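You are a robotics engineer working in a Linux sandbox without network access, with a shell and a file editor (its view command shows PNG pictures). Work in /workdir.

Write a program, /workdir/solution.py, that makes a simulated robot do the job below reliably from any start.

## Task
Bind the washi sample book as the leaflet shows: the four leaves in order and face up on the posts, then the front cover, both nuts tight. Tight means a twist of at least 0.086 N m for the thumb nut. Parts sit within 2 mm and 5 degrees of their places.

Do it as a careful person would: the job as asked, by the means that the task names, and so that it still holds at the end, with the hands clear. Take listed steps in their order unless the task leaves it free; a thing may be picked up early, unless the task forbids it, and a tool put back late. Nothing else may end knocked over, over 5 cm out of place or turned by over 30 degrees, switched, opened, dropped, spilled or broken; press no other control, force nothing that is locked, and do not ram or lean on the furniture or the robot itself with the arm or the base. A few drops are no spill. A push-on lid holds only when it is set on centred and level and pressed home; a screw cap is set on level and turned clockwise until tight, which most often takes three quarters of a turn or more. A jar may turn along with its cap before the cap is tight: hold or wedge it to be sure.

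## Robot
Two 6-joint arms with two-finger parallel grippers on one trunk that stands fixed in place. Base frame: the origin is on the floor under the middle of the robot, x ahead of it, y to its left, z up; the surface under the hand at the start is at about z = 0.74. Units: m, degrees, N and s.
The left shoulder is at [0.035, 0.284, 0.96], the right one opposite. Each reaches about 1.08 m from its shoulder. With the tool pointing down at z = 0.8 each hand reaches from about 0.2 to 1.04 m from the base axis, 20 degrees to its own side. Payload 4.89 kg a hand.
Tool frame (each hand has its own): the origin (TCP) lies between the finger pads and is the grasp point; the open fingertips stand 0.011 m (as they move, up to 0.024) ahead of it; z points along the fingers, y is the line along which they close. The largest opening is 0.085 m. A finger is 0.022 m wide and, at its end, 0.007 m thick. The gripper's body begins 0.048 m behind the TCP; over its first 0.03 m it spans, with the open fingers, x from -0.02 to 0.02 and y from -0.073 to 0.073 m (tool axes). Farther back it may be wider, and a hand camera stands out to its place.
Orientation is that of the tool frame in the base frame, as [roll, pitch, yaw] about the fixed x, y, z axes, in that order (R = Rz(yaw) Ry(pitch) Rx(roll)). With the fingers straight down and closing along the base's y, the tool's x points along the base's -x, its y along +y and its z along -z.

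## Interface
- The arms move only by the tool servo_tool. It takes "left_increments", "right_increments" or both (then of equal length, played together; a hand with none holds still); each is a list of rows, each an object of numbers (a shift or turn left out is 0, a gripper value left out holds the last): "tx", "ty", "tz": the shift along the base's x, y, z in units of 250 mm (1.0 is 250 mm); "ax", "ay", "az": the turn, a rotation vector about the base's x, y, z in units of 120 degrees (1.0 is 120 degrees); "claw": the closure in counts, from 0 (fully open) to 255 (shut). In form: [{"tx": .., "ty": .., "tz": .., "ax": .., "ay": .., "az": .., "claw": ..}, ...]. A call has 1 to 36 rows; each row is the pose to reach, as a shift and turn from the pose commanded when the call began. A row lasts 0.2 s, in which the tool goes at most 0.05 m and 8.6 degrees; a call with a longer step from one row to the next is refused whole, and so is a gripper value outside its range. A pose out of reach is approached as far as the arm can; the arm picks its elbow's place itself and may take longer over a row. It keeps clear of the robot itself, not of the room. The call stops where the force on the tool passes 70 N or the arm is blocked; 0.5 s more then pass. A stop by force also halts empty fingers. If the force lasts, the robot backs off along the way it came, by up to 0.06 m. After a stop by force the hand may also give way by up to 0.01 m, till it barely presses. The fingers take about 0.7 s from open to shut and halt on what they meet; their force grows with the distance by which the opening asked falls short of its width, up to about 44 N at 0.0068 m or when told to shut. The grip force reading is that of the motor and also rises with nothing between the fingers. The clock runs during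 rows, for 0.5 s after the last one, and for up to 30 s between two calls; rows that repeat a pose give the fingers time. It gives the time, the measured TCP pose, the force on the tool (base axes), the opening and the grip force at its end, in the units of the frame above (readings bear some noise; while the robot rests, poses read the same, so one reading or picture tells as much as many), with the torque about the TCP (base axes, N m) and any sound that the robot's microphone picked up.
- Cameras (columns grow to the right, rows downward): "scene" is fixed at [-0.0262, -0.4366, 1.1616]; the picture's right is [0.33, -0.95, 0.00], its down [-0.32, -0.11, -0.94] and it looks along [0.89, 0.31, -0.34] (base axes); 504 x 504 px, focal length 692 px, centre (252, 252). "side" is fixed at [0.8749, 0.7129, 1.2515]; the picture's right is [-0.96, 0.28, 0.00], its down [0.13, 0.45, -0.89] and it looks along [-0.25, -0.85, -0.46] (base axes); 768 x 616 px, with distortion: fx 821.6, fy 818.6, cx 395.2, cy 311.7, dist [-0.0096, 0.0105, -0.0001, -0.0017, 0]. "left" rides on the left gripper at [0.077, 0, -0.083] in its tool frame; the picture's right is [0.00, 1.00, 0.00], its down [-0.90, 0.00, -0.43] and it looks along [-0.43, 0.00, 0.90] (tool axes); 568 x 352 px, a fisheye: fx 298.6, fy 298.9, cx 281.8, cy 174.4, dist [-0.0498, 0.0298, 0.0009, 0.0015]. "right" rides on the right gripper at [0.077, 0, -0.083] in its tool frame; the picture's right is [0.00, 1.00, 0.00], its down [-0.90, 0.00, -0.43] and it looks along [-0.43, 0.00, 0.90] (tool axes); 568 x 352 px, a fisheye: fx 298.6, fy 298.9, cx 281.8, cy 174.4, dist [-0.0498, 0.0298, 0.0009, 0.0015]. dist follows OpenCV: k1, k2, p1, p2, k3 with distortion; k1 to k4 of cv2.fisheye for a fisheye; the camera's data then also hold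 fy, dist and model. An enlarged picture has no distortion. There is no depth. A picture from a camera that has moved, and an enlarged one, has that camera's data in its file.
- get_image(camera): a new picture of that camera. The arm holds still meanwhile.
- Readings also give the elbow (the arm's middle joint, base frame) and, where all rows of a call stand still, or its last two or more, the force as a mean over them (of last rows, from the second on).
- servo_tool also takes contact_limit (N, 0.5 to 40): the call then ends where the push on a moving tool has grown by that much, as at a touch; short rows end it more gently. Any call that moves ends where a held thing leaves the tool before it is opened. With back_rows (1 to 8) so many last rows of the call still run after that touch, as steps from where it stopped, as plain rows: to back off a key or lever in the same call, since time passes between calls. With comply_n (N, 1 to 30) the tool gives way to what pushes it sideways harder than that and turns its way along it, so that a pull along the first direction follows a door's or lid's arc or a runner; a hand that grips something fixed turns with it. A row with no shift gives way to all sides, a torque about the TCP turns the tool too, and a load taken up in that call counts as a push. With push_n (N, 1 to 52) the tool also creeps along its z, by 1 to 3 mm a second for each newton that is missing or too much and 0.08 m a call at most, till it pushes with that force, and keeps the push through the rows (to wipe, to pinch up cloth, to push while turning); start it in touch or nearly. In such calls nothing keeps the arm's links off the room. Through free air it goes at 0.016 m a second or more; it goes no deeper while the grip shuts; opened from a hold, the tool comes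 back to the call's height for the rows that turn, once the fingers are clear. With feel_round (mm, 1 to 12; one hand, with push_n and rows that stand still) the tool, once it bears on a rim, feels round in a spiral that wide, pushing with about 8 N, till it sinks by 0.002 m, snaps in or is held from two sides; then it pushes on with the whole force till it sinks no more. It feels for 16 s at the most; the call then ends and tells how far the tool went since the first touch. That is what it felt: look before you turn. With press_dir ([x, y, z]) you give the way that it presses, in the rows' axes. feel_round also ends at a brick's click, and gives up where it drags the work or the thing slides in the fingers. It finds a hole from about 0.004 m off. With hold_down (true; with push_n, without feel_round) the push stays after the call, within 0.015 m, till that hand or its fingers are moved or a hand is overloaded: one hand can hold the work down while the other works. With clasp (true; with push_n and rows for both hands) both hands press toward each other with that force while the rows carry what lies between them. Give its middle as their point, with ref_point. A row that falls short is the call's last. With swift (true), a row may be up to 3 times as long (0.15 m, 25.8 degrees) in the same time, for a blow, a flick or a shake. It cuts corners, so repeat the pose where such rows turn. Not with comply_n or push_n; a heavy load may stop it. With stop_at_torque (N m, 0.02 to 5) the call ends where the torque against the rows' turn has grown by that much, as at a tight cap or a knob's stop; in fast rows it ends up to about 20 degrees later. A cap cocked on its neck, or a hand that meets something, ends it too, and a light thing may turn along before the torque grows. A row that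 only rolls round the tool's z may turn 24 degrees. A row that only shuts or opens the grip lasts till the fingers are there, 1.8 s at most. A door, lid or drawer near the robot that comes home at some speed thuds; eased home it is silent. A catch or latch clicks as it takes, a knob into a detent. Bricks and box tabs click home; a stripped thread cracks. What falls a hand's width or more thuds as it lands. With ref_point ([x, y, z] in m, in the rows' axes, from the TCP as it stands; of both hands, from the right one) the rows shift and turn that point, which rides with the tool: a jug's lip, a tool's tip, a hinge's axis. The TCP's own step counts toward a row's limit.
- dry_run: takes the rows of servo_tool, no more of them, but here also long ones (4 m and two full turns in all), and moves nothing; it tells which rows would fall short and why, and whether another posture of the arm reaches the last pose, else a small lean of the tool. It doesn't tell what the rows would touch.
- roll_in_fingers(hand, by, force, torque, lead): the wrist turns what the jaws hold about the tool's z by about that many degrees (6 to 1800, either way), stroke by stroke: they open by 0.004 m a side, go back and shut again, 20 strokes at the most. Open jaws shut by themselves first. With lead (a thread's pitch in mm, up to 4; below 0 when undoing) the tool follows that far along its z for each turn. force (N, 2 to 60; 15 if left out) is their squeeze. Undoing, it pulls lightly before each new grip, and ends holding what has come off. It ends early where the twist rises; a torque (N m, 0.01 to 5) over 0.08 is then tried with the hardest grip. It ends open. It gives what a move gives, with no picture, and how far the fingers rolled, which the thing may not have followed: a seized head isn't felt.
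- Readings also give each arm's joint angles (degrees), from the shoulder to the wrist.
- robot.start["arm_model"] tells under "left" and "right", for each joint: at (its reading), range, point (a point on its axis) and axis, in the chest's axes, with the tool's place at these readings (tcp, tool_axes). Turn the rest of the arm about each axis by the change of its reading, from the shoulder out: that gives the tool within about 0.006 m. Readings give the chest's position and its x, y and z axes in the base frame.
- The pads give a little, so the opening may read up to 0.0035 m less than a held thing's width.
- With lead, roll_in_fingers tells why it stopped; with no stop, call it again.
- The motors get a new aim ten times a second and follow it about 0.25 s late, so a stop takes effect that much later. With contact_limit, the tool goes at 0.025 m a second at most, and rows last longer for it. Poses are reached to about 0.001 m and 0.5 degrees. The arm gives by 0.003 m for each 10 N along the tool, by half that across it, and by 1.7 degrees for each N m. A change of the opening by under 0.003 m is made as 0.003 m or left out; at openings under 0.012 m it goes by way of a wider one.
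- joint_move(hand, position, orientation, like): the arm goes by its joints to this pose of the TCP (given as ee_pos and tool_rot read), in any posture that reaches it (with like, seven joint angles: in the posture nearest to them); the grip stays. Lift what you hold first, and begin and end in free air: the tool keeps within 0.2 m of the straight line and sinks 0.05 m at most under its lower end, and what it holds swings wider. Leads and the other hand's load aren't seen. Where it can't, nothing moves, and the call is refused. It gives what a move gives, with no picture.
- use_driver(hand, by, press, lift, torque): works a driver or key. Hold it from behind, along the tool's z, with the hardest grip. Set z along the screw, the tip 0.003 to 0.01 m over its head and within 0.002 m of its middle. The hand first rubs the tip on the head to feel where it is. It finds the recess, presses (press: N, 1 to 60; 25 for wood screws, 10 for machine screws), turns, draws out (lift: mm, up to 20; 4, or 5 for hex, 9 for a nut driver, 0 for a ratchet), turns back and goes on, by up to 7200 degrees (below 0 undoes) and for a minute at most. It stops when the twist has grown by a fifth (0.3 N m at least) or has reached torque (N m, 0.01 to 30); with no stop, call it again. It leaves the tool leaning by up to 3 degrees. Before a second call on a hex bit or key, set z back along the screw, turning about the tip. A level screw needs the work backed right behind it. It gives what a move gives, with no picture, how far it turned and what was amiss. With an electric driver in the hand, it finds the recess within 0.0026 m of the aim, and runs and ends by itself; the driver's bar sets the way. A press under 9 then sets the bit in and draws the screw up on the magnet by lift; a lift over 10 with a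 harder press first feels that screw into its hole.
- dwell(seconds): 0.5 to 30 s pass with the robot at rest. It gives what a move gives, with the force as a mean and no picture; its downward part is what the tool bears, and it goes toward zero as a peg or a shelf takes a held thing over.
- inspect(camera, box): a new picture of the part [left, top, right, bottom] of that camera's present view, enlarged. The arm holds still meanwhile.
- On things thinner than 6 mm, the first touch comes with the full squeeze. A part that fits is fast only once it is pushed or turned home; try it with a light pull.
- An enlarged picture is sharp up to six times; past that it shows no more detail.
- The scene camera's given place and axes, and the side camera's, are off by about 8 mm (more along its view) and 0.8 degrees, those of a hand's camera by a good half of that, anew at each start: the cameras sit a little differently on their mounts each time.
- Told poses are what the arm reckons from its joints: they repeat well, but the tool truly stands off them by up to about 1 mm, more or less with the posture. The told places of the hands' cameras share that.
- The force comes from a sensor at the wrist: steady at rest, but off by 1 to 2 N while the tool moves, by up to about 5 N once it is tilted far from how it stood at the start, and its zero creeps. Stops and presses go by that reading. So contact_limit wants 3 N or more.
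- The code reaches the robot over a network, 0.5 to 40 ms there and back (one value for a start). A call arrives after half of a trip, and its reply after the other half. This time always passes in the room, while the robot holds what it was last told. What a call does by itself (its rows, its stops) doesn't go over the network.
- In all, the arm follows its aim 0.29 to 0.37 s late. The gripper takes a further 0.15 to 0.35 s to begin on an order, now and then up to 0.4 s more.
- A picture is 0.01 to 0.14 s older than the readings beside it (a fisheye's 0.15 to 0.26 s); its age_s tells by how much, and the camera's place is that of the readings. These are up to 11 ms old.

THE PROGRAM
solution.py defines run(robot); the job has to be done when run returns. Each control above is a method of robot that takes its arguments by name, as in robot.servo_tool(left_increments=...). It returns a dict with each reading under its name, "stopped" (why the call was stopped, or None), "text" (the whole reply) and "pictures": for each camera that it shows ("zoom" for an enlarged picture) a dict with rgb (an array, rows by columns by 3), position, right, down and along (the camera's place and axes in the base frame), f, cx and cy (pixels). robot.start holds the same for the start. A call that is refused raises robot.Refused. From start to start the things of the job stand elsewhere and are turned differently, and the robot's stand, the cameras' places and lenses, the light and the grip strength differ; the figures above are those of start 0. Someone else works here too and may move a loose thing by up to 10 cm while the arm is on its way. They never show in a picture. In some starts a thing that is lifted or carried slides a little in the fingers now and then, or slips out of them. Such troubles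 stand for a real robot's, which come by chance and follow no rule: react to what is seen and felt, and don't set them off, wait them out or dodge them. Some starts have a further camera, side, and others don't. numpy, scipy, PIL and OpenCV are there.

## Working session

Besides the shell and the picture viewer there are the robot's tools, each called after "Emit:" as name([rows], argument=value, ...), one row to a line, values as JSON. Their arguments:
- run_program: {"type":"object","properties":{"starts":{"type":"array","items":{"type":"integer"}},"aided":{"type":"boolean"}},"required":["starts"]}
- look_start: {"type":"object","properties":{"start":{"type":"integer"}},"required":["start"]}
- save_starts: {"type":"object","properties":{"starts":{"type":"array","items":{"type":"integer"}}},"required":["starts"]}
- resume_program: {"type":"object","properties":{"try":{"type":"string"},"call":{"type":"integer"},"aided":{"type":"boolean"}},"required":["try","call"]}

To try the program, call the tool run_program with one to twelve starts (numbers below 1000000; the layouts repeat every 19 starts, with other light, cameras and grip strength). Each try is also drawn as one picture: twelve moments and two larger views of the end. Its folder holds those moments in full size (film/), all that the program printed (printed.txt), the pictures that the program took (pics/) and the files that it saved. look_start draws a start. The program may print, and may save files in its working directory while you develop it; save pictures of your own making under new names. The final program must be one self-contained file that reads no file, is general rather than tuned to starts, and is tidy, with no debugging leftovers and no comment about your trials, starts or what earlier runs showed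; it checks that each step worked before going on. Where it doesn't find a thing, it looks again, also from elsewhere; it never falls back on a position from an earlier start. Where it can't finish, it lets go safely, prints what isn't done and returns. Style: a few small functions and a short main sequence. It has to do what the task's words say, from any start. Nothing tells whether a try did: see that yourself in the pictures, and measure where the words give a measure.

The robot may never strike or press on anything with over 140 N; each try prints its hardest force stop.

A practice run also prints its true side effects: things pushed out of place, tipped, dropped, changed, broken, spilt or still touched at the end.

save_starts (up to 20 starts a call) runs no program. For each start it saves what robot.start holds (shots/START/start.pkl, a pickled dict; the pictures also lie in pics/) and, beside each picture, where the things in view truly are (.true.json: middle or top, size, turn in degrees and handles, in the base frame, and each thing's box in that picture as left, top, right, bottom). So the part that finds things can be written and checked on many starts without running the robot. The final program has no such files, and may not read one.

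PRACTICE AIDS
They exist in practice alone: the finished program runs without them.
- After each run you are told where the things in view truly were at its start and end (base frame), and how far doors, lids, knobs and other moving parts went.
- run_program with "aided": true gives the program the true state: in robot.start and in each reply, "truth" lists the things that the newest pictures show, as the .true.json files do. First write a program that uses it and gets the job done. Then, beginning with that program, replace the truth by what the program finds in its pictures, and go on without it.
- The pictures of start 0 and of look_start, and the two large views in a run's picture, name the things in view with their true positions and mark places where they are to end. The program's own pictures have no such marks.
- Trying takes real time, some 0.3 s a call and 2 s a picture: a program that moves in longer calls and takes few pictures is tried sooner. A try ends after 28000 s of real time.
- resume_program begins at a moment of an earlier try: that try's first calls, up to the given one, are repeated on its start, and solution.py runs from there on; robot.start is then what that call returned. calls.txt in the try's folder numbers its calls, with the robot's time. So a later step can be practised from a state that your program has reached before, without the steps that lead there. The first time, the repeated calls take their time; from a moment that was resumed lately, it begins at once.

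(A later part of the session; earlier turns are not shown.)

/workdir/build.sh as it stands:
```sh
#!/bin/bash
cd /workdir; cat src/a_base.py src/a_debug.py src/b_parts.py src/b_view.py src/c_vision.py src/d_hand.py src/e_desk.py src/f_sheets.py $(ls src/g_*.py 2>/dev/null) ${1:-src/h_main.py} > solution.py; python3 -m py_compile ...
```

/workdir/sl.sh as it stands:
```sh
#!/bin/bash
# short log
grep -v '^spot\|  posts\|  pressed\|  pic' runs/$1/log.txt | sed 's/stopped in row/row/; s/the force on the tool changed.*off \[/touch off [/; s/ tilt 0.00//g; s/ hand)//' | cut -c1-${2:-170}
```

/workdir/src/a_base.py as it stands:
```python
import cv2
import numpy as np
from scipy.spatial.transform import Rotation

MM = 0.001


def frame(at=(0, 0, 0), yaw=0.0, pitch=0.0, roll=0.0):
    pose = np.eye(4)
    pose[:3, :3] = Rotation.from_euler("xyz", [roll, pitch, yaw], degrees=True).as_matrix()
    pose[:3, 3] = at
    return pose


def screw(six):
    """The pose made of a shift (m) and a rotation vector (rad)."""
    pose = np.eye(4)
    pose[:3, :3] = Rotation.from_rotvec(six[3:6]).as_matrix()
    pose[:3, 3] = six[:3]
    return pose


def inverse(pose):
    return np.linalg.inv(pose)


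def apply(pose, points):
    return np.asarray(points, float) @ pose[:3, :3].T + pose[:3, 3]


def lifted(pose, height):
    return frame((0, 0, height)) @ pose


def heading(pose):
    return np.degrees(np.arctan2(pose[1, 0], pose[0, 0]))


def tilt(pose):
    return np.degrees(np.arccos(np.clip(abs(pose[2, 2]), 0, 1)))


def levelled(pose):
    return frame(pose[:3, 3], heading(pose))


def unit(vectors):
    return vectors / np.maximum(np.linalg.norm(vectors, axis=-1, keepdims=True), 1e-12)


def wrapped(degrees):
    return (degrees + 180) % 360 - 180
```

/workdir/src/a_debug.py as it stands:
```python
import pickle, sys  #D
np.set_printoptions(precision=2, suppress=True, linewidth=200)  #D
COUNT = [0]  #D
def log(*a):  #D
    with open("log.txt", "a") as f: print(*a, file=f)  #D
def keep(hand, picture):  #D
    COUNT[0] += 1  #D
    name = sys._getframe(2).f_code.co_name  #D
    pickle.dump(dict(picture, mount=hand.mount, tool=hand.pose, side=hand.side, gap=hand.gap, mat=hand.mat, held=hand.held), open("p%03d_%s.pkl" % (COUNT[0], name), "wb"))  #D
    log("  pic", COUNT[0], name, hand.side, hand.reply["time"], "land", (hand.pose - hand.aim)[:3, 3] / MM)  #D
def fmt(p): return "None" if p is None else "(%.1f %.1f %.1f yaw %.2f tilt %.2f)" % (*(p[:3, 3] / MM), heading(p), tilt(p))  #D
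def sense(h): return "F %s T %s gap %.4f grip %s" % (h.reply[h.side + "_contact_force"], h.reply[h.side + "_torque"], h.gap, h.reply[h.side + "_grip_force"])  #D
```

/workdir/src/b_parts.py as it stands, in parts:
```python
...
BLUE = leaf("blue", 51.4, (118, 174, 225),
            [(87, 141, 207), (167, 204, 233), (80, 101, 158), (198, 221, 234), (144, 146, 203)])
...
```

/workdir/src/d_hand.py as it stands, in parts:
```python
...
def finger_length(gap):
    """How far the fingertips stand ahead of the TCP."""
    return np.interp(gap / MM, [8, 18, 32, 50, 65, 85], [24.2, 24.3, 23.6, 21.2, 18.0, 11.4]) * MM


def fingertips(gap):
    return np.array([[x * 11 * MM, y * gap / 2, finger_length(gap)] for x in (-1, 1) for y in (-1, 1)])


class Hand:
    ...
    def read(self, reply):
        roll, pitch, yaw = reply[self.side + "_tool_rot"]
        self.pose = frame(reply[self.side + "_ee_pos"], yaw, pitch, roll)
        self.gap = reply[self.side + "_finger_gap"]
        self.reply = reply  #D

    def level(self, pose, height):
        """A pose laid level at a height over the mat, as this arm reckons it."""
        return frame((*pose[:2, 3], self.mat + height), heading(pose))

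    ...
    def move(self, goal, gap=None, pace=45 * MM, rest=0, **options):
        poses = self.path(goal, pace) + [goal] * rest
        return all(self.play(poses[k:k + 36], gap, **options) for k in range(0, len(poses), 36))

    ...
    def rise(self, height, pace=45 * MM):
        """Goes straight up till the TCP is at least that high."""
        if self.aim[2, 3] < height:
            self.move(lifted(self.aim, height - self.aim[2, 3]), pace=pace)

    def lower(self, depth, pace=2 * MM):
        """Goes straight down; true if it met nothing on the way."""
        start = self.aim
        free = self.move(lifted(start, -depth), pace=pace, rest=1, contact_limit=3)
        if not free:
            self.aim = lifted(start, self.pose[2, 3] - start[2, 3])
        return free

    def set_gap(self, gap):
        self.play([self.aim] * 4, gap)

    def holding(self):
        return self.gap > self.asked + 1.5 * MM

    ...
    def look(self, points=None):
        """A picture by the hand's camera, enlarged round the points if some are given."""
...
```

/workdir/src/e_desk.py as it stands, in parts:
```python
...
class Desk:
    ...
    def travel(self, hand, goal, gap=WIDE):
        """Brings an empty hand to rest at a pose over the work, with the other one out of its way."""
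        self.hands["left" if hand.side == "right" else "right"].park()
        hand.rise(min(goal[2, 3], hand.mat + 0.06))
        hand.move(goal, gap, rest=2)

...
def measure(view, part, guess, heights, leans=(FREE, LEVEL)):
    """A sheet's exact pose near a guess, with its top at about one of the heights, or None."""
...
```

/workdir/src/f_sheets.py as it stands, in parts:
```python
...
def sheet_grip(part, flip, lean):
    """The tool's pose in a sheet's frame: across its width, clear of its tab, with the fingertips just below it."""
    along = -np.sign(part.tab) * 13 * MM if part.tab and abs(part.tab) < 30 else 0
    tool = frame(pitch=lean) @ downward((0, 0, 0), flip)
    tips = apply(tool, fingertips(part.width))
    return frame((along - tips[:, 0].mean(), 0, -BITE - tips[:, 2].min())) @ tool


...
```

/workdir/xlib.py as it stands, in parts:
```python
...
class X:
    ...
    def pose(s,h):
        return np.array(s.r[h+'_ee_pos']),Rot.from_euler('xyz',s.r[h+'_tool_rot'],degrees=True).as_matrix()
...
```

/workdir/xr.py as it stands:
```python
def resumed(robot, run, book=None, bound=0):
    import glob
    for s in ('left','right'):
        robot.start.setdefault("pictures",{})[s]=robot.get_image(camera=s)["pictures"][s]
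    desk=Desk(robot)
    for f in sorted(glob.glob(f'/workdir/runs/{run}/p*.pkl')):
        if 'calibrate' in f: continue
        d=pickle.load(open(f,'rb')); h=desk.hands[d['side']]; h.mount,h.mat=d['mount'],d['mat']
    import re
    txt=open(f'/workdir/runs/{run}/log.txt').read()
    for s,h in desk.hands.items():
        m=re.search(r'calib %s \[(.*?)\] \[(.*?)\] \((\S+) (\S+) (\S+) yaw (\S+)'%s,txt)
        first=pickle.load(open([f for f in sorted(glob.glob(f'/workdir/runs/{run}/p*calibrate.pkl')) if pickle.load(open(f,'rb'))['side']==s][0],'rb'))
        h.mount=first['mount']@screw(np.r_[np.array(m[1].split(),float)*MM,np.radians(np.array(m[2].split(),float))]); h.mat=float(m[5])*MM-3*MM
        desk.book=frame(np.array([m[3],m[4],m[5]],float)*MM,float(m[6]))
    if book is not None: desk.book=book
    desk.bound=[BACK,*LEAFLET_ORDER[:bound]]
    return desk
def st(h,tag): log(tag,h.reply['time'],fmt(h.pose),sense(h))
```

```bash
cd /workdir && ./sl.sh 020_start16 160 | grep -v 'STOP.*touch'
```

```text
  measure blue leaf (739.6 -86.8 749.9 yaw 57.27 tilt 0.17) [1. 1. 1. 1. 1. 1.] like 0.95 True
===== 54 0.0 50.2 tip over mat 0.05999999999994898
offset 119.4 (739.8 -87.1 768.2 yaw -122.80) F [0.1, -0.3, 0.8] T [0.04, 0.04, 0.01] gap 0.0545 grip 0.4
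shut 120.9 (739.8 -87.2 769.0 yaw -122.70) F [-0.8, 0.5, 2.9] T [0.03, -0.03, 0.01] gap 0.0505 grip 0.4
risen 123.2 (739.6 -87.4 776.0 yaw -122.80) F [-0.1, 0.2, 0.2] T [-0.05, 0.0, -0.01] gap 0.0505 grip 0.1
  measure blue leaf (739.6 -86.7 750.0 yaw 57.20 tilt 0.14) [1.   0.98 1.   1.   0.92 1.  ] like 0.94 True
  measure blue leaf (739.4 -86.7 749.9 yaw 57.28 tilt 0.15) [1. 1. 1. 1. 1. 1.] like 0.95 True
===== 54 0.0 49.6 tip over mat -0.34000000000000696
offset 132.7 (739.8 -87.2 767.8 yaw -122.80) F [-1.4, -0.4, 1.1] T [0.05, -0.19, 0.0] gap 0.0545 grip 0.0
shut 134.4 (739.8 -87.2 769.1 yaw -122.80) F [-0.9, 0.2, 3.1] T [0.01, 0.0, -0.01] gap 0.0496 grip 0.6
risen 136.7 (739.5 -87.5 775.6 yaw -122.80) F [-0.3, 0.2, 0.1] T [-0.04, -0.03, -0.01] gap 0.0499 grip 0.6
  measure blue leaf (739.5 -87.1 756.5 yaw 57.32 tilt 0.12) [1.   0.81 1.   1.   0.92 1.  ] like 0.93 True
  measure blue leaf (739.6 -87.0 750.0 yaw 57.43 tilt 0.07) [1. 1. 1. 1. 1. 1.] like 0.95 True
===== 54 0 49.0 tip over mat 0.13199999999990997
offset 148.6 (740.3 -87.4 768.4 yaw -122.80) F [-0.3, 0.2, 1.0] T [-0.05, 0.0, 0.0] gap 0.0536 grip 0.1
shut 150.5 (740.0 -87.5 770.4 yaw -122.20 tilt 0.10) F [-1.6, 0.2, 4.4] T [-0.12, 0.03, -0.01] gap 0.0493 grip 1.0
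risen 152.8 (739.4 -87.4 775.8 yaw -122.30) F [0.1, 0.2, 0.0] T [-0.03, 0.02, -0.01] gap 0.0487 grip 0.1
  measure blue leaf (739.6 -87.1 750.1 yaw 57.60 tilt 0.13) [1.   0.94 1.   1.   0.83 1.  ] like 0.93 True
  measure blue leaf (739.6 -87.2 750.0 yaw 57.69 tilt 0.16) [1. 1. 1. 1. 1. 1.] like 0.95 True
===== 54 0 48.4 tip over mat 0.13199999999990997
offset 162.3 (739.6 -87.5 768.4 yaw -122.20) F [0.0, 0.3, 1.1] T [-0.04, 0.03, 0.0] gap 0.0539 grip 0.1
shut 164.4 (740.1 -87.7 770.6 yaw -122.30 tilt 0.14) F [-1.0, -0.2, 6.6] T [-0.01, 0.06, 0.02] gap 0.0484 grip 1.1
risen 166.7 (739.8 -87.9 775.8 yaw -122.30 tilt 0.10) F [-0.4, 0.1, -0.4] T [0.0, -0.06, -0.01] gap 0.0481 grip 0.1
  measure blue leaf (739.7 -87.2 750.0 yaw 57.66 tilt 0.10) [1.   0.94 1.   1.   1.   1.  ] like 0.93 True
  measure blue leaf (739.5 -87.1 750.1 yaw 57.65 tilt 0.16) [1. 1. 1. 1. 1. 1.] like 0.95 True
===== 54 0.7 49.6 tip over mat 0.03199999999992098
offset 176.4 (739.6 -87.6 768.4 yaw -122.30 tilt 0.10) F [-0.1, 0.3, 1.3] T [-0.03, 0.01, 0.0] gap 0.0539 grip 0.1
shut 178.3 (739.7 -87.8 769.2 yaw -122.30 tilt 0.10) F [0.1, 0.3, 0.2] T [-0.04, 0.03, -0.01] gap 0.0499 grip 0.0
risen 180.6 (739.5 -87.8 776.8 yaw -122.30 tilt 0.10) F [-0.3, 0.0, 0.2] T [0.01, -0.04, -0.01] gap 0.0499 grip 0.1
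  measure blue leaf (739.7 -87.0 750.1 yaw 57.67 tilt 0.11) [1.   0.97 1.   1.   0.92 1.  ] like 0.93 True
  measure blue leaf (739.7 -87.1 750.0 yaw 57.66 tilt 0.14) [1. 1. 1. 1. 1. 1.] like 0.95 True
===== 54 0.7 49.0 tip over mat 0.03199999999992098
offset 190.2 (739.7 -88.0 768.3 yaw -122.30 tilt 0.10) F [0.3, 0.2, 0.6] T [-0.02, 0.04, -0.01] gap 0.0539 grip 0.0
shut 192.1 (739.7 -87.6 769.9 yaw -122.30 tilt 0.14) F [-0.4, 0.4, 2.5] T [-0.05, -0.06, 0.01] gap 0.0493 grip 1.1
risen 194.4 (739.5 -87.6 776.4 yaw -122.30 tilt 0.10) F [-0.1, 0.1, 0.2] T [-0.01, 0.0, -0.01] gap 0.0493 grip 0.1
  measure blue leaf (739.9 -86.9 750.0 yaw 57.76 tilt 0.13) [1.   0.95 1.   1.   0.92 1.  ] like 0.93 True
  measure blue leaf (739.7 -87.4 750.0 yaw 57.74 tilt 0.13) [1. 1. 1. 1. 1. 1.] like 0.95 True
===== 54 0.7 48.4 tip over mat 0.05999999999994898
offset 203.9 (740.4 -87.6 768.2 yaw -122.30 tilt 0.10) F [-0.3, 0.0, 0.9] T [0.0, -0.03, -0.01] gap 0.0545 grip 0.1
shut 205.8 (740.2 -87.5 770.5 yaw -122.30 tilt 0.14) F [-1.0, -0.2, 3.5] T [0.01, -0.02, 0.01] gap 0.0484 grip 0.1
risen 208.2 (740.1 -87.7 776.9 yaw -122.30 tilt 0.10) F [-0.3, 0.3, -0.2] T [-0.03, -0.03, -0.02] gap 0.0484 grip 0.1
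  measure blue leaf (740.1 -87.1 750.2 yaw 57.80 tilt 0.07) [1.   0.94 1.   1.   1.   1.  ] like 0.93 True
  measure blue leaf (740.0 -87.3 750.2 yaw 57.80 tilt 0.19) [1. 1. 1. 1. 1. 1.] like 0.95 True
===== 54 -1.5 49.6 tip over mat 0.05999999999994898
offset 217.7 (740.0 -87.9 768.1 yaw -122.30 tilt 0.10) F [-0.9, -0.3, 4.7] T [-0.04, 0.08, 0.01] gap 0.0545 grip 0.2
shut 219.6 (740.3 -87.5 769.1 yaw -122.30 tilt 0.10) F [-1.6, -0.2, 7.5] T [-0.08, 0.03, 0.01] gap 0.0493 grip 2.5
risen 221.9 (740.3 -87.7 774.2 yaw -122.30) F [-0.4, -0.2, -0.1] T [0.01, -0.04, -0.01] gap 0.0484 grip 0.1
  measure blue leaf (740.4 -87.3 750.1 yaw 57.86 tilt 0.13) [1.  0.8 1.  1.  1.  1. ] like 0.93 True
  measure blue leaf (740.2 -87.2 749.8 yaw 57.86 tilt 0.22) [1. 1. 1. 1. 1. 1.] like 0.95 True
===== 54 -1.5 49 tip over mat -0.040000000000040004
offset 231.4 (740.5 -87.6 768.0 yaw -122.30) F [-0.5, -0.4, 5.1] T [-0.02, 0.1, 0.01] gap 0.0545 grip 0.8
shut 233.3 (740.3 -87.6 769.2 yaw -122.30) F [-1.6, -0.1, 6.7] T [-0.01, 0.02, -0.05] gap 0.0493 grip 1.7
risen 235.6 (740.1 -87.8 774.3 yaw -122.30) F [-0.2, 0.0, 0.5] T [0.02, -0.02, -0.01] gap 0.0484 grip 0.1
  measure blue leaf (740.4 -87.5 750.1 yaw 57.96 tilt 0.11) [1.   0.8  1.   1.   0.92 1.  ] like 0.93 True
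  measure blue leaf (740.3 -87.4 750.1 yaw 58.06 tilt 0.10) [1.   1.   1.   1.   0.92 1.  ] like 0.95 True
===== 54 -1.5 48.4 tip over mat 0.05999999999994898
offset 245.0 (740.7 -87.8 768.2 yaw -121.70) F [-0.4, 0.1, 3.3] T [-0.02, -0.01, -0.02] gap 0.0545 grip 0.3
shut 246.9 (740.8 -87.6 770.7 yaw -121.70 tilt 0.10) F [-1.8, -1.0, 9.4] T [0.04, 0.01, -0.02] gap 0.0481 grip 2.8
   STOP right 248.9 row 8 (right: the held thing left the tool; the commanded pose is now the measured one off [ 0.05 -0.47 -0.3 ] F [0.0, 0.4, 0.1] T [-0.05, -
risen 248.9 (740.4 -87.9 774.4 yaw -121.80) F [0.0, 0.4, 0.1] T [-0.05, -0.01, -0.01] gap 0.0464 grip 0.0
  measure blue leaf (740.5 -87.6 750.7 yaw 57.97 tilt 0.11) [0.84 0.67 1.   1.   0.92 1.  ] like 0.92 True
```

```bash
cd /workdir && cat > e1.py <<'E'
exec(open('/workdir/xr.py').read())
def run(robot):
    desk=resumed(robot,'017_start16'); h=desk.hands['right']; part=BLUE
    place=frame((0.7396,-0.0868,0.750),57.2)
    for shut,dz in ((50.0,2),(49.6,2),(49.3,2),(49.0,2),(48.6,2),(48.2,2),(49.6,5),(49.3,5),(49.0,5),(48.6,5),(49.6,0),(49.3,0)):
        grip=sheet_grip(part,180,0)
        desk.travel(h,h.level(place,40*MM)@grip,62*MM)
        place=levelled(measure(h.look(apply(place,1.15*part.points)),part,place,[h.mat+2*MM]))
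        tool=place@grip; tool=lifted(tool,h.mat-apply(tool,fingertips(shut*MM))[:,2].min())
        h.move(lifted(tool,4*MM),shut*MM,rest=4); log('=====',shut,dz); st(h,'above')
        h.move(lifted(tool,-dz*MM),pace=1.5*MM,rest=2); st(h,'pressed'); log('tip over mat',(h.pose[2,3]-finger_length(h.gap)-h.mat)/MM)
        h.move(lifted(tool,8*MM),pace=2*MM,rest=1); st(h,'risen')
        p=measure(h.look(apply(place,1.1*part.points)),part,place,[h.mat+2*MM,h.mat+9*MM])
        if p is not None and p[2,3]>h.mat+4*MM:
            a=h.aim; h.move(frame((0.05,-0.05,0))@a,pace=20*MM); h.move(a,pace=20*MM,rest=8); st(h,'carried')
            p=measure(h.look(apply(place,1.1*part.points)),part,place,[h.mat+2*MM,h.mat+9*MM])
            h.lower(6*MM)
        h.set_gap(62*MM)
E
./build.sh e1.py
```

```text
928 solution.py
```

Emit:
resume_program(try="017_start16", call=45)

```text
start 16: the program ran to its end; ended at 255 s after 97 calls; force stops 0; side effects: none; picture: runs/021_start16/film.png
truly, at the start (base frame, m): back cover middle [0.665, -0.064, 0.758], turned 57.0 degrees; blue sample leaf middle [0.814, 0.056, 0.763], turned -133.0 degrees; green sample leaf middle [0.57, -0.308, 0.763], turned -138.0 degrees; yellow sample leaf middle [0.878, -0.008, 0.763], turned -137.0 degrees; pink sample leaf middle [0.75, 0.119, 0.763], turned -132.0 degrees; front cover middle [0.509, -0.248, 0.763], turned -133.0 degrees; thumb nut middle [0.477, -0.152, 0.753], turned -135.0 degrees; thumb nut middle [0.442, -0.166, 0.753], turned -90.0 degrees; long leaf rest middle [0.817, 0.053, 0.755], turned -135.0 degrees; black work mat middle [0.636, -0.071, 0.744], turned -135.0 degrees; short leaf rest middle [0.541, -0.279, 0.755], turned -135.0 degrees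; sample book leaflet middle [0.912, -0.257, 0.873], turned -144.0 degrees
truly, at the end (base frame, m): back cover middle [0.665, -0.064, 0.758], turned 57.0 degrees; blue sample leaf middle [0.744, -0.09, 0.749], turned 58.0 degrees; green sample leaf middle [0.57, -0.308, 0.763], turned -138.0 degrees; yellow sample leaf middle [0.878, -0.008, 0.763], turned -137.0 degrees; pink sample leaf middle [0.75, 0.119, 0.763], turned -132.0 degrees; front cover middle [0.509, -0.248, 0.763], turned -133.0 degrees; thumb nut middle [0.477, -0.152, 0.753], turned -135.0 degrees; thumb nut middle [0.442, -0.166, 0.753], turned -90.0 degrees; black work mat middle [0.636, -0.071, 0.744], turned -135.0 degrees; long leaf rest middle [0.817, 0.053, 0.755], turned -135.0 degrees; sample book leaflet middle [0.912, -0.257, 0.873], turned -144.0 degrees; short leaf rest middle [0.541, -0.279, 0.755], turned -135.0 degrees; wood type leaflet middle [1.007, 0.16, 0.568], turned -135.0 degrees
```

```bash
cd /workdir && ./sl.sh 021_start16 160 | grep -v 'STOP.*touch' | sed 's/T \[[^]]*\]//; s/\[[^]]*\] like.*//; s/ yaw [^)]*)/)/'
```

```text
  measure blue leaf (739.4 -86.8 750.1) 
===== 50.0 2
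above 116.2 (739.4 -87.5 773.2) F [-0.2, 0.2, 0.3]  gap 0.0505 grip 0.1
pressed 118.9 (739.7 -87.6 768.9) F [-0.7, -0.5, 4.2]  gap 0.0505 grip 0.5
tip over mat -0.09333333333327865
risen 121.6 (739.6 -87.4 776.9) F [0.1, -0.1, -0.1]  gap 0.0505 grip 0.2
  measure blue leaf (739.6 -86.8 749.9) 
  measure blue leaf (739.7 -86.7 750.0) 
===== 49.6 2
above 128.0 (739.8 -87.3 773.7) F [-0.1, 0.6, 0.5]  gap 0.0493 grip 0.0
pressed 130.7 (740.1 -87.3 769.1) F [-0.8, 0.4, 3.7]  gap 0.0496 grip 0.8
tip over mat -0.053333333333349664
risen 133.4 (739.7 -87.4 776.7) F [-0.7, 0.0, 0.4]  gap 0.0493 grip 0.1
  measure blue leaf (739.7 -86.7 749.8) 
  measure blue leaf (739.6 -86.9 750.1) 
===== 49.3 2
above 139.9 (739.5 -87.4 773.2) F [-0.6, 0.1, 0.7]  gap 0.0493 grip 0.0
pressed 142.6 (739.7 -87.6 769.3) F [-0.8, -0.1, 4.2]  gap 0.0496 grip 1.1
tip over mat 0.1466666666666283
risen 145.3 (739.4 -87.5 776.6) F [0.2, 0.1, -0.4]  gap 0.0493 grip 0.2
  measure blue leaf (739.8 -86.9 749.8) 
  measure blue leaf (740.1 -87.1 750.0) 
===== 49.0 2
above 151.7 (740.2 -87.5 773.6) F [0.0, -0.1, 1.4]  gap 0.0493 grip 0.1
pressed 154.4 (740.3 -87.5 769.1) F [-0.7, -0.4, 4.2]  gap 0.0496 grip 0.7
tip over mat -0.053333333333349664
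risen 157.1 (740.0 -87.5 777.1) F [-0.2, 0.1, 0.1]  gap 0.0496 grip 0.0
  measure blue leaf (739.9 -86.9 749.9) 
  measure blue leaf (740.1 -86.9 750.2) 
===== 48.6 2
above 163.4 (740.4 -87.5 773.6) F [-0.3, 0.3, 0.9]  gap 0.0484 grip 0.0
pressed 166.2 (740.6 -87.5 770.2) F [-1.1, -0.9, 6.6]  gap 0.0487 grip 1.1
tip over mat 0.9266666666666312
risen 168.9 (740.3 -87.7 777.0) F [-0.7, -0.3, 0.2]  gap 0.0484 grip 0.0
  measure blue leaf (740.0 -87.0 749.8) 
  measure blue leaf (739.8 -86.9 750.1) 
===== 48.2 2
above 175.2 (740.1 -87.5 773.8) F [0.0, 0.3, 0.9]  gap 0.0484 grip 0.0
pressed 177.9 (740.6 -87.7 770.5) F [-1.0, -0.7, 5.6]  gap 0.0487 grip 1.2
tip over mat 1.2266666666665982
risen 180.6 (740.0 -87.8 777.1) F [-0.5, 0.4, 0.1]  gap 0.0484 grip 0.1
  measure blue leaf (740.2 -87.0 750.0) 
  measure blue leaf (740.0 -87.0 750.0) 
===== 49.6 5
above 187.2 (740.0 -87.6 773.2) F [0.1, 0.1, 0.6]  gap 0.0496 grip 0.1
pressed 190.3 (740.4 -87.7 768.8) F [-2.2, -0.5, 11.5]  gap 0.0499 grip 1.2
tip over mat -0.3133333333332766
risen 193.2 (740.1 -87.8 777.0) F [-0.1, 0.6, 0.6]  gap 0.0496 grip 0.0
  measure blue leaf (740.3 -87.2 750.1) 
  measure blue leaf (740.3 -87.0 749.9) 
===== 49.3 5
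above 199.6 (740.5 -87.4 773.2) F [-0.2, 0.0, 0.6]  gap 0.0496 grip 0.0
pressed 202.7 (740.6 -87.5 768.8) F [-2.3, -0.9, 11.9]  gap 0.0499 grip 1.4
tip over mat -0.3133333333332766
risen 205.6 (740.4 -87.6 777.2) F [0.2, -0.2, 0.0]  gap 0.0496 grip 0.0
  measure blue leaf (740.5 -87.5 750.2) 
  measure blue leaf (740.3 -87.4 750.1) 
===== 49.0 5
above 211.9 (740.1 -87.7 773.0) F [0.4, 1.0, 0.5]  gap 0.0496 grip 0.1
pressed 215.8 (741.1 -88.1 769.1) F [-0.6, -0.9, 10.8]  gap 0.0496 grip 4.9
tip over mat -0.053333333333349664
risen 218.7 (740.6 -88.1 777.1) F [0.0, 0.1, 0.3]  gap 0.0476 grip 0.0
  measure blue leaf (741.1 -87.5 750.0) 
  measure blue leaf (741.0 -87.6 750.1) 
===== 48.6 5
above 225.1 (740.5 -88.2 773.2) F [-0.1, 0.0, 1.2]  gap 0.0487 grip 0.1
pressed 228.9 (741.9 -88.0 769.9) F [-3.9, -1.4, 12.8]  gap 0.0513 grip 3.0
tip over mat 1.0773333333333746
   STOP right 230.9 row 9 (right: the held thing left the tool; the commanded pose is now the measured one off [-0.08 -0.21 -1.79] F [0.0, 0.1, -0.6] T [-0.01, 
risen 230.9 (740.9 -87.8 775.5) F [0.0, 0.1, -0.6]  gap 0.0513 grip 0.0
  measure blue leaf (741.0 -87.4 750.9) 
  measure blue leaf (741.0 -87.6 750.2) 
===== 49.6 0
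above 237.2 (741.0 -87.8 773.7) F [-0.2, 0.2, 0.9]  gap 0.0505 grip 0.0
pressed 239.6 (741.0 -87.6 769.1) F [-0.4, 0.0, 0.7]  gap 0.0505 grip 0.1
tip over mat 0.10666666666669933
risen 242.1 (740.9 -87.8 777.4) F [-0.2, 0.3, 0.0]  gap 0.0505 grip 0.1
  measure blue leaf (741.1 -87.4 750.2) 
  measure blue leaf (741.0 -87.6 750.1) 
===== 49.3 0
above 248.4 (740.8 -87.8 773.3) F [0.1, -0.1, 0.4]  gap 0.0493 grip 0.0
pressed 250.7 (741.1 -87.8 769.8) F [-0.5, 0.4, 2.9]  gap 0.0496 grip 0.8
tip over mat 0.6466666666666843
risen 253.2 (740.9 -87.8 776.8) F [0.5, 0.0, -0.3]  gap 0.0493 grip 0.0
  measure blue leaf (741.1 -87.3 749.9) 
```

```bash
cd /workdir && cat > e1.py <<'E'
exec(open('/workdir/xr.py').read())
def run(robot):
    desk=resumed(robot,'017_start16'); h=desk.hands['right']; part=BLUE
    place=frame((0.7396,-0.0868,0.750),57.2)
    for lean,dz,shut in ((-15,0,46.5),(-30,0,46.5),(-40,0,46.5),(-50,0,46.5),(-58,0,46.5),(-58,0,48.5)):
        grip=sheet_grip(part,0,lean)
        desk.travel(h,h.level(place,40*MM)@grip,62*MM)
        place=levelled(measure(h.look(apply(place,1.15*part.points)),part,place,[h.mat+2*MM]))
        tool=place@grip; tool=lifted(tool,h.mat-apply(tool,fingertips(54*MM))[:,2].min())
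        h.move(lifted(tool,4*MM),54*MM,rest=3)
        h.lower(10*MM,1.5*MM); log('=====',lean,dz,shut,'tip over mat',(apply(h.pose,fingertips(h.gap))[:,2].min()-h.mat)/MM)
        h.move(lifted(h.aim,dz*MM),rest=2); st(h,'offset')
        if lean==-58: h.look(apply(h.pose,fingertips(54*MM)))
        h.set_gap(shut*MM); st(h,'shut')
        h.rise(h.aim[2,3]+8*MM,2*MM); st(h,'risen')
        p=measure(h.look(apply(place,1.1*part.points)),part,place,[h.mat+2*MM,h.mat+9*MM])
        if h.holding(): h.lower(6*MM)
        h.set_gap(62*MM)
E
./build.sh e1.py
```

```text
928 solution.py
```

Emit:
resume_program(try="017_start16", call=45)

```text
start 16: the program ran to its end; ended at 218 s after 68 calls; force stops 0; side effects: none; picture: runs/022_start16/film.png
truly, at the start (base frame, m): back cover middle [0.665, -0.064, 0.758], turned 57.0 degrees; blue sample leaf middle [0.814, 0.056, 0.763], turned -133.0 degrees; green sample leaf middle [0.57, -0.308, 0.763], turned -138.0 degrees; yellow sample leaf middle [0.878, -0.008, 0.763], turned -137.0 degrees; pink sample leaf middle [0.75, 0.119, 0.763], turned -132.0 degrees; front cover middle [0.509, -0.248, 0.763], turned -133.0 degrees; thumb nut middle [0.477, -0.152, 0.753], turned -135.0 degrees; thumb nut middle [0.442, -0.166, 0.753], turned -90.0 degrees; long leaf rest middle [0.817, 0.053, 0.755], turned -135.0 degrees; black work mat middle [0.636, -0.071, 0.744], turned -135.0 degrees; short leaf rest middle [0.541, -0.279, 0.755], turned -135.0 degrees; sample book leaflet middle [0.912, -0.257, 0.873], turned -144.0 degrees
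truly, at the end (base frame, m): back cover middle [0.665, -0.064, 0.758], turned 57.0 degrees; blue sample leaf middle [0.746, -0.092, 0.749], turned 58.0 degrees; green sample leaf middle [0.57, -0.308, 0.763], turned -138.0 degrees; yellow sample leaf middle [0.878, -0.008, 0.763], turned -137.0 degrees; pink sample leaf middle [0.75, 0.119, 0.763], turned -132.0 degrees; front cover middle [0.509, -0.248, 0.763], turned -133.0 degrees; thumb nut middle [0.477, -0.152, 0.753], turned -135.0 degrees; thumb nut middle [0.442, -0.166, 0.753], turned -90.0 degrees; black work mat middle [0.636, -0.071, 0.744], turned -135.0 degrees; long leaf rest middle [0.817, 0.053, 0.755], turned -135.0 degrees; sample book leaflet middle [0.912, -0.257, 0.873], turned -144.0 degrees; short leaf rest middle [0.541, -0.279, 0.755], turned -135.0 degrees
```

```bash
cd /workdir && ./sl.sh 022_start16 160 | grep -v 'STOP.*touch' | sed 's/T \[[^]]*\]//; s/\[[^]]*\] like.*//'; cat runs/022_start16/printed.txt
```

```text
  measure blue leaf (739.7 -87.3 750.2 yaw 57.18 tilt 0.48) 
===== -15 0 46.5 tip over mat 0.07563877011773634
offset 124.6 (736.7 -92.0 770.4 yaw 57.30 tilt 14.80) F [0.4, 0.4, 1.5]  gap 0.0545 grip 0.1
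shut 127.1 (737.0 -92.5 771.4 yaw 57.30 tilt 14.70) F [0.0, 0.5, 3.7]  gap 0.0499 grip 8.0
risen 129.4 (737.0 -92.4 778.1 yaw 57.30 tilt 14.70) F [-0.3, 1.0, 0.2]  gap 0.0499 grip 19.5
  measure blue leaf (740.4 -87.8 756.9 yaw 57.46 tilt 0.42) 
  measure blue leaf (740.1 -88.0 749.9 yaw 57.48 tilt 0.71) 
===== -30 0 46.5 tip over mat 0.12444521193855085
offset 142.2 (734.3 -97.1 771.0 yaw 57.40 tilt 29.70) F [-0.6, 1.1, 1.5]  gap 0.0548 grip 0.1
shut 144.6 (734.1 -97.3 771.6 yaw 57.90 tilt 29.70) F [-0.8, 0.5, 3.7]  gap 0.0499 grip 7.1
risen 146.9 (734.5 -97.6 778.8 yaw 57.80 tilt 29.70) F [-0.8, 1.0, 0.2]  gap 0.0499 grip 17.8
  measure blue leaf (740.7 -88.4 756.9 yaw 57.50 tilt 0.77) 
  measure blue leaf (740.8 -88.1 750.0 yaw 57.57 tilt 0.39) 
===== -40 0 46.5 tip over mat 0.1945223839071586
offset 159.8 (733.8 -99.9 770.8 yaw 57.50 tilt 39.60) F [-0.9, 1.1, 1.9]  gap 0.0539 grip 0.3
shut 161.9 (733.6 -100.3 771.2 yaw 57.50 tilt 39.70) F [-0.7, 1.1, 4.3]  gap 0.0499 grip 17.4
risen 164.2 (734.2 -100.5 778.7 yaw 57.50 tilt 39.60) F [-0.7, 1.2, 1.0]  gap 0.0499 grip 17.4
  measure blue leaf (740.3 -87.8 747.5 yaw 56.14 tilt 10.44) 
  measure blue leaf (744.8 -85.6 750.3 yaw 56.02) 
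  measure blue leaf (741.8 -89.0 757.3 yaw 57.62 tilt 0.67) 
  measure blue leaf (741.7 -88.7 750.0 yaw 57.64 tilt 0.36) 
===== -50 0 46.5 tip over mat 0.06635449891723155
offset 177.0 (732.9 -102.4 769.5 yaw 57.70 tilt 49.90) F [-0.6, 1.4, 2.2]  gap 0.0539 grip 0.0
shut 179.8 (732.5 -102.6 770.0 yaw 57.80 tilt 50.00) F [-1.3, 1.5, 5.0]  gap 0.0499 grip 14.7
risen 182.1 (733.1 -102.8 776.9 yaw 57.70 tilt 50.00) F [-0.4, 1.0, 0.4]  gap 0.0499 grip 20.0
  measure blue leaf (742.0 -89.3 756.7 yaw 57.56 tilt 0.54) 
  measure blue leaf (742.2 -89.6 749.7 yaw 57.55 tilt 0.52) 
===== -58 0 46.5 tip over mat 0.038251181588178085
offset 194.0 (732.8 -105.2 768.2 yaw 57.70 tilt 57.80) F [-0.5, 1.4, 1.8]  gap 0.0539 grip 0.0
shut 197.3 (732.6 -105.6 768.5 yaw 57.70 tilt 58.20) F [-0.4, 1.4, 4.7]  gap 0.0499 grip 19.4
risen 199.6 (732.4 -105.6 775.8 yaw 57.70 tilt 58.00) F [-1.2, 1.1, 0.6]  gap 0.0499 grip 20.6
  measure blue leaf (742.6 -90.0 757.0 yaw 57.61 tilt 0.51) 
  measure blue leaf (742.7 -90.1 749.7 yaw 57.65 tilt 0.41) 
===== -58 0 48.5 tip over mat -0.12192463162263856
offset 211.5 (733.3 -105.5 767.9 yaw 57.70 tilt 58.00) F [-0.9, 1.7, 2.1]  gap 0.0539 grip 0.0
shut 213.2 (733.2 -105.5 768.3 yaw 57.70 tilt 58.10) F [-0.7, 1.5, 3.8]  gap 0.0499 grip 6.7
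risen 215.5 (733.1 -105.7 775.9 yaw 57.70 tilt 58.00) F [-1.2, 1.1, 0.9]  gap 0.0499 grip 6.7
  measure blue leaf (743.1 -90.5 757.2 yaw 57.68 tilt 0.41) 
```

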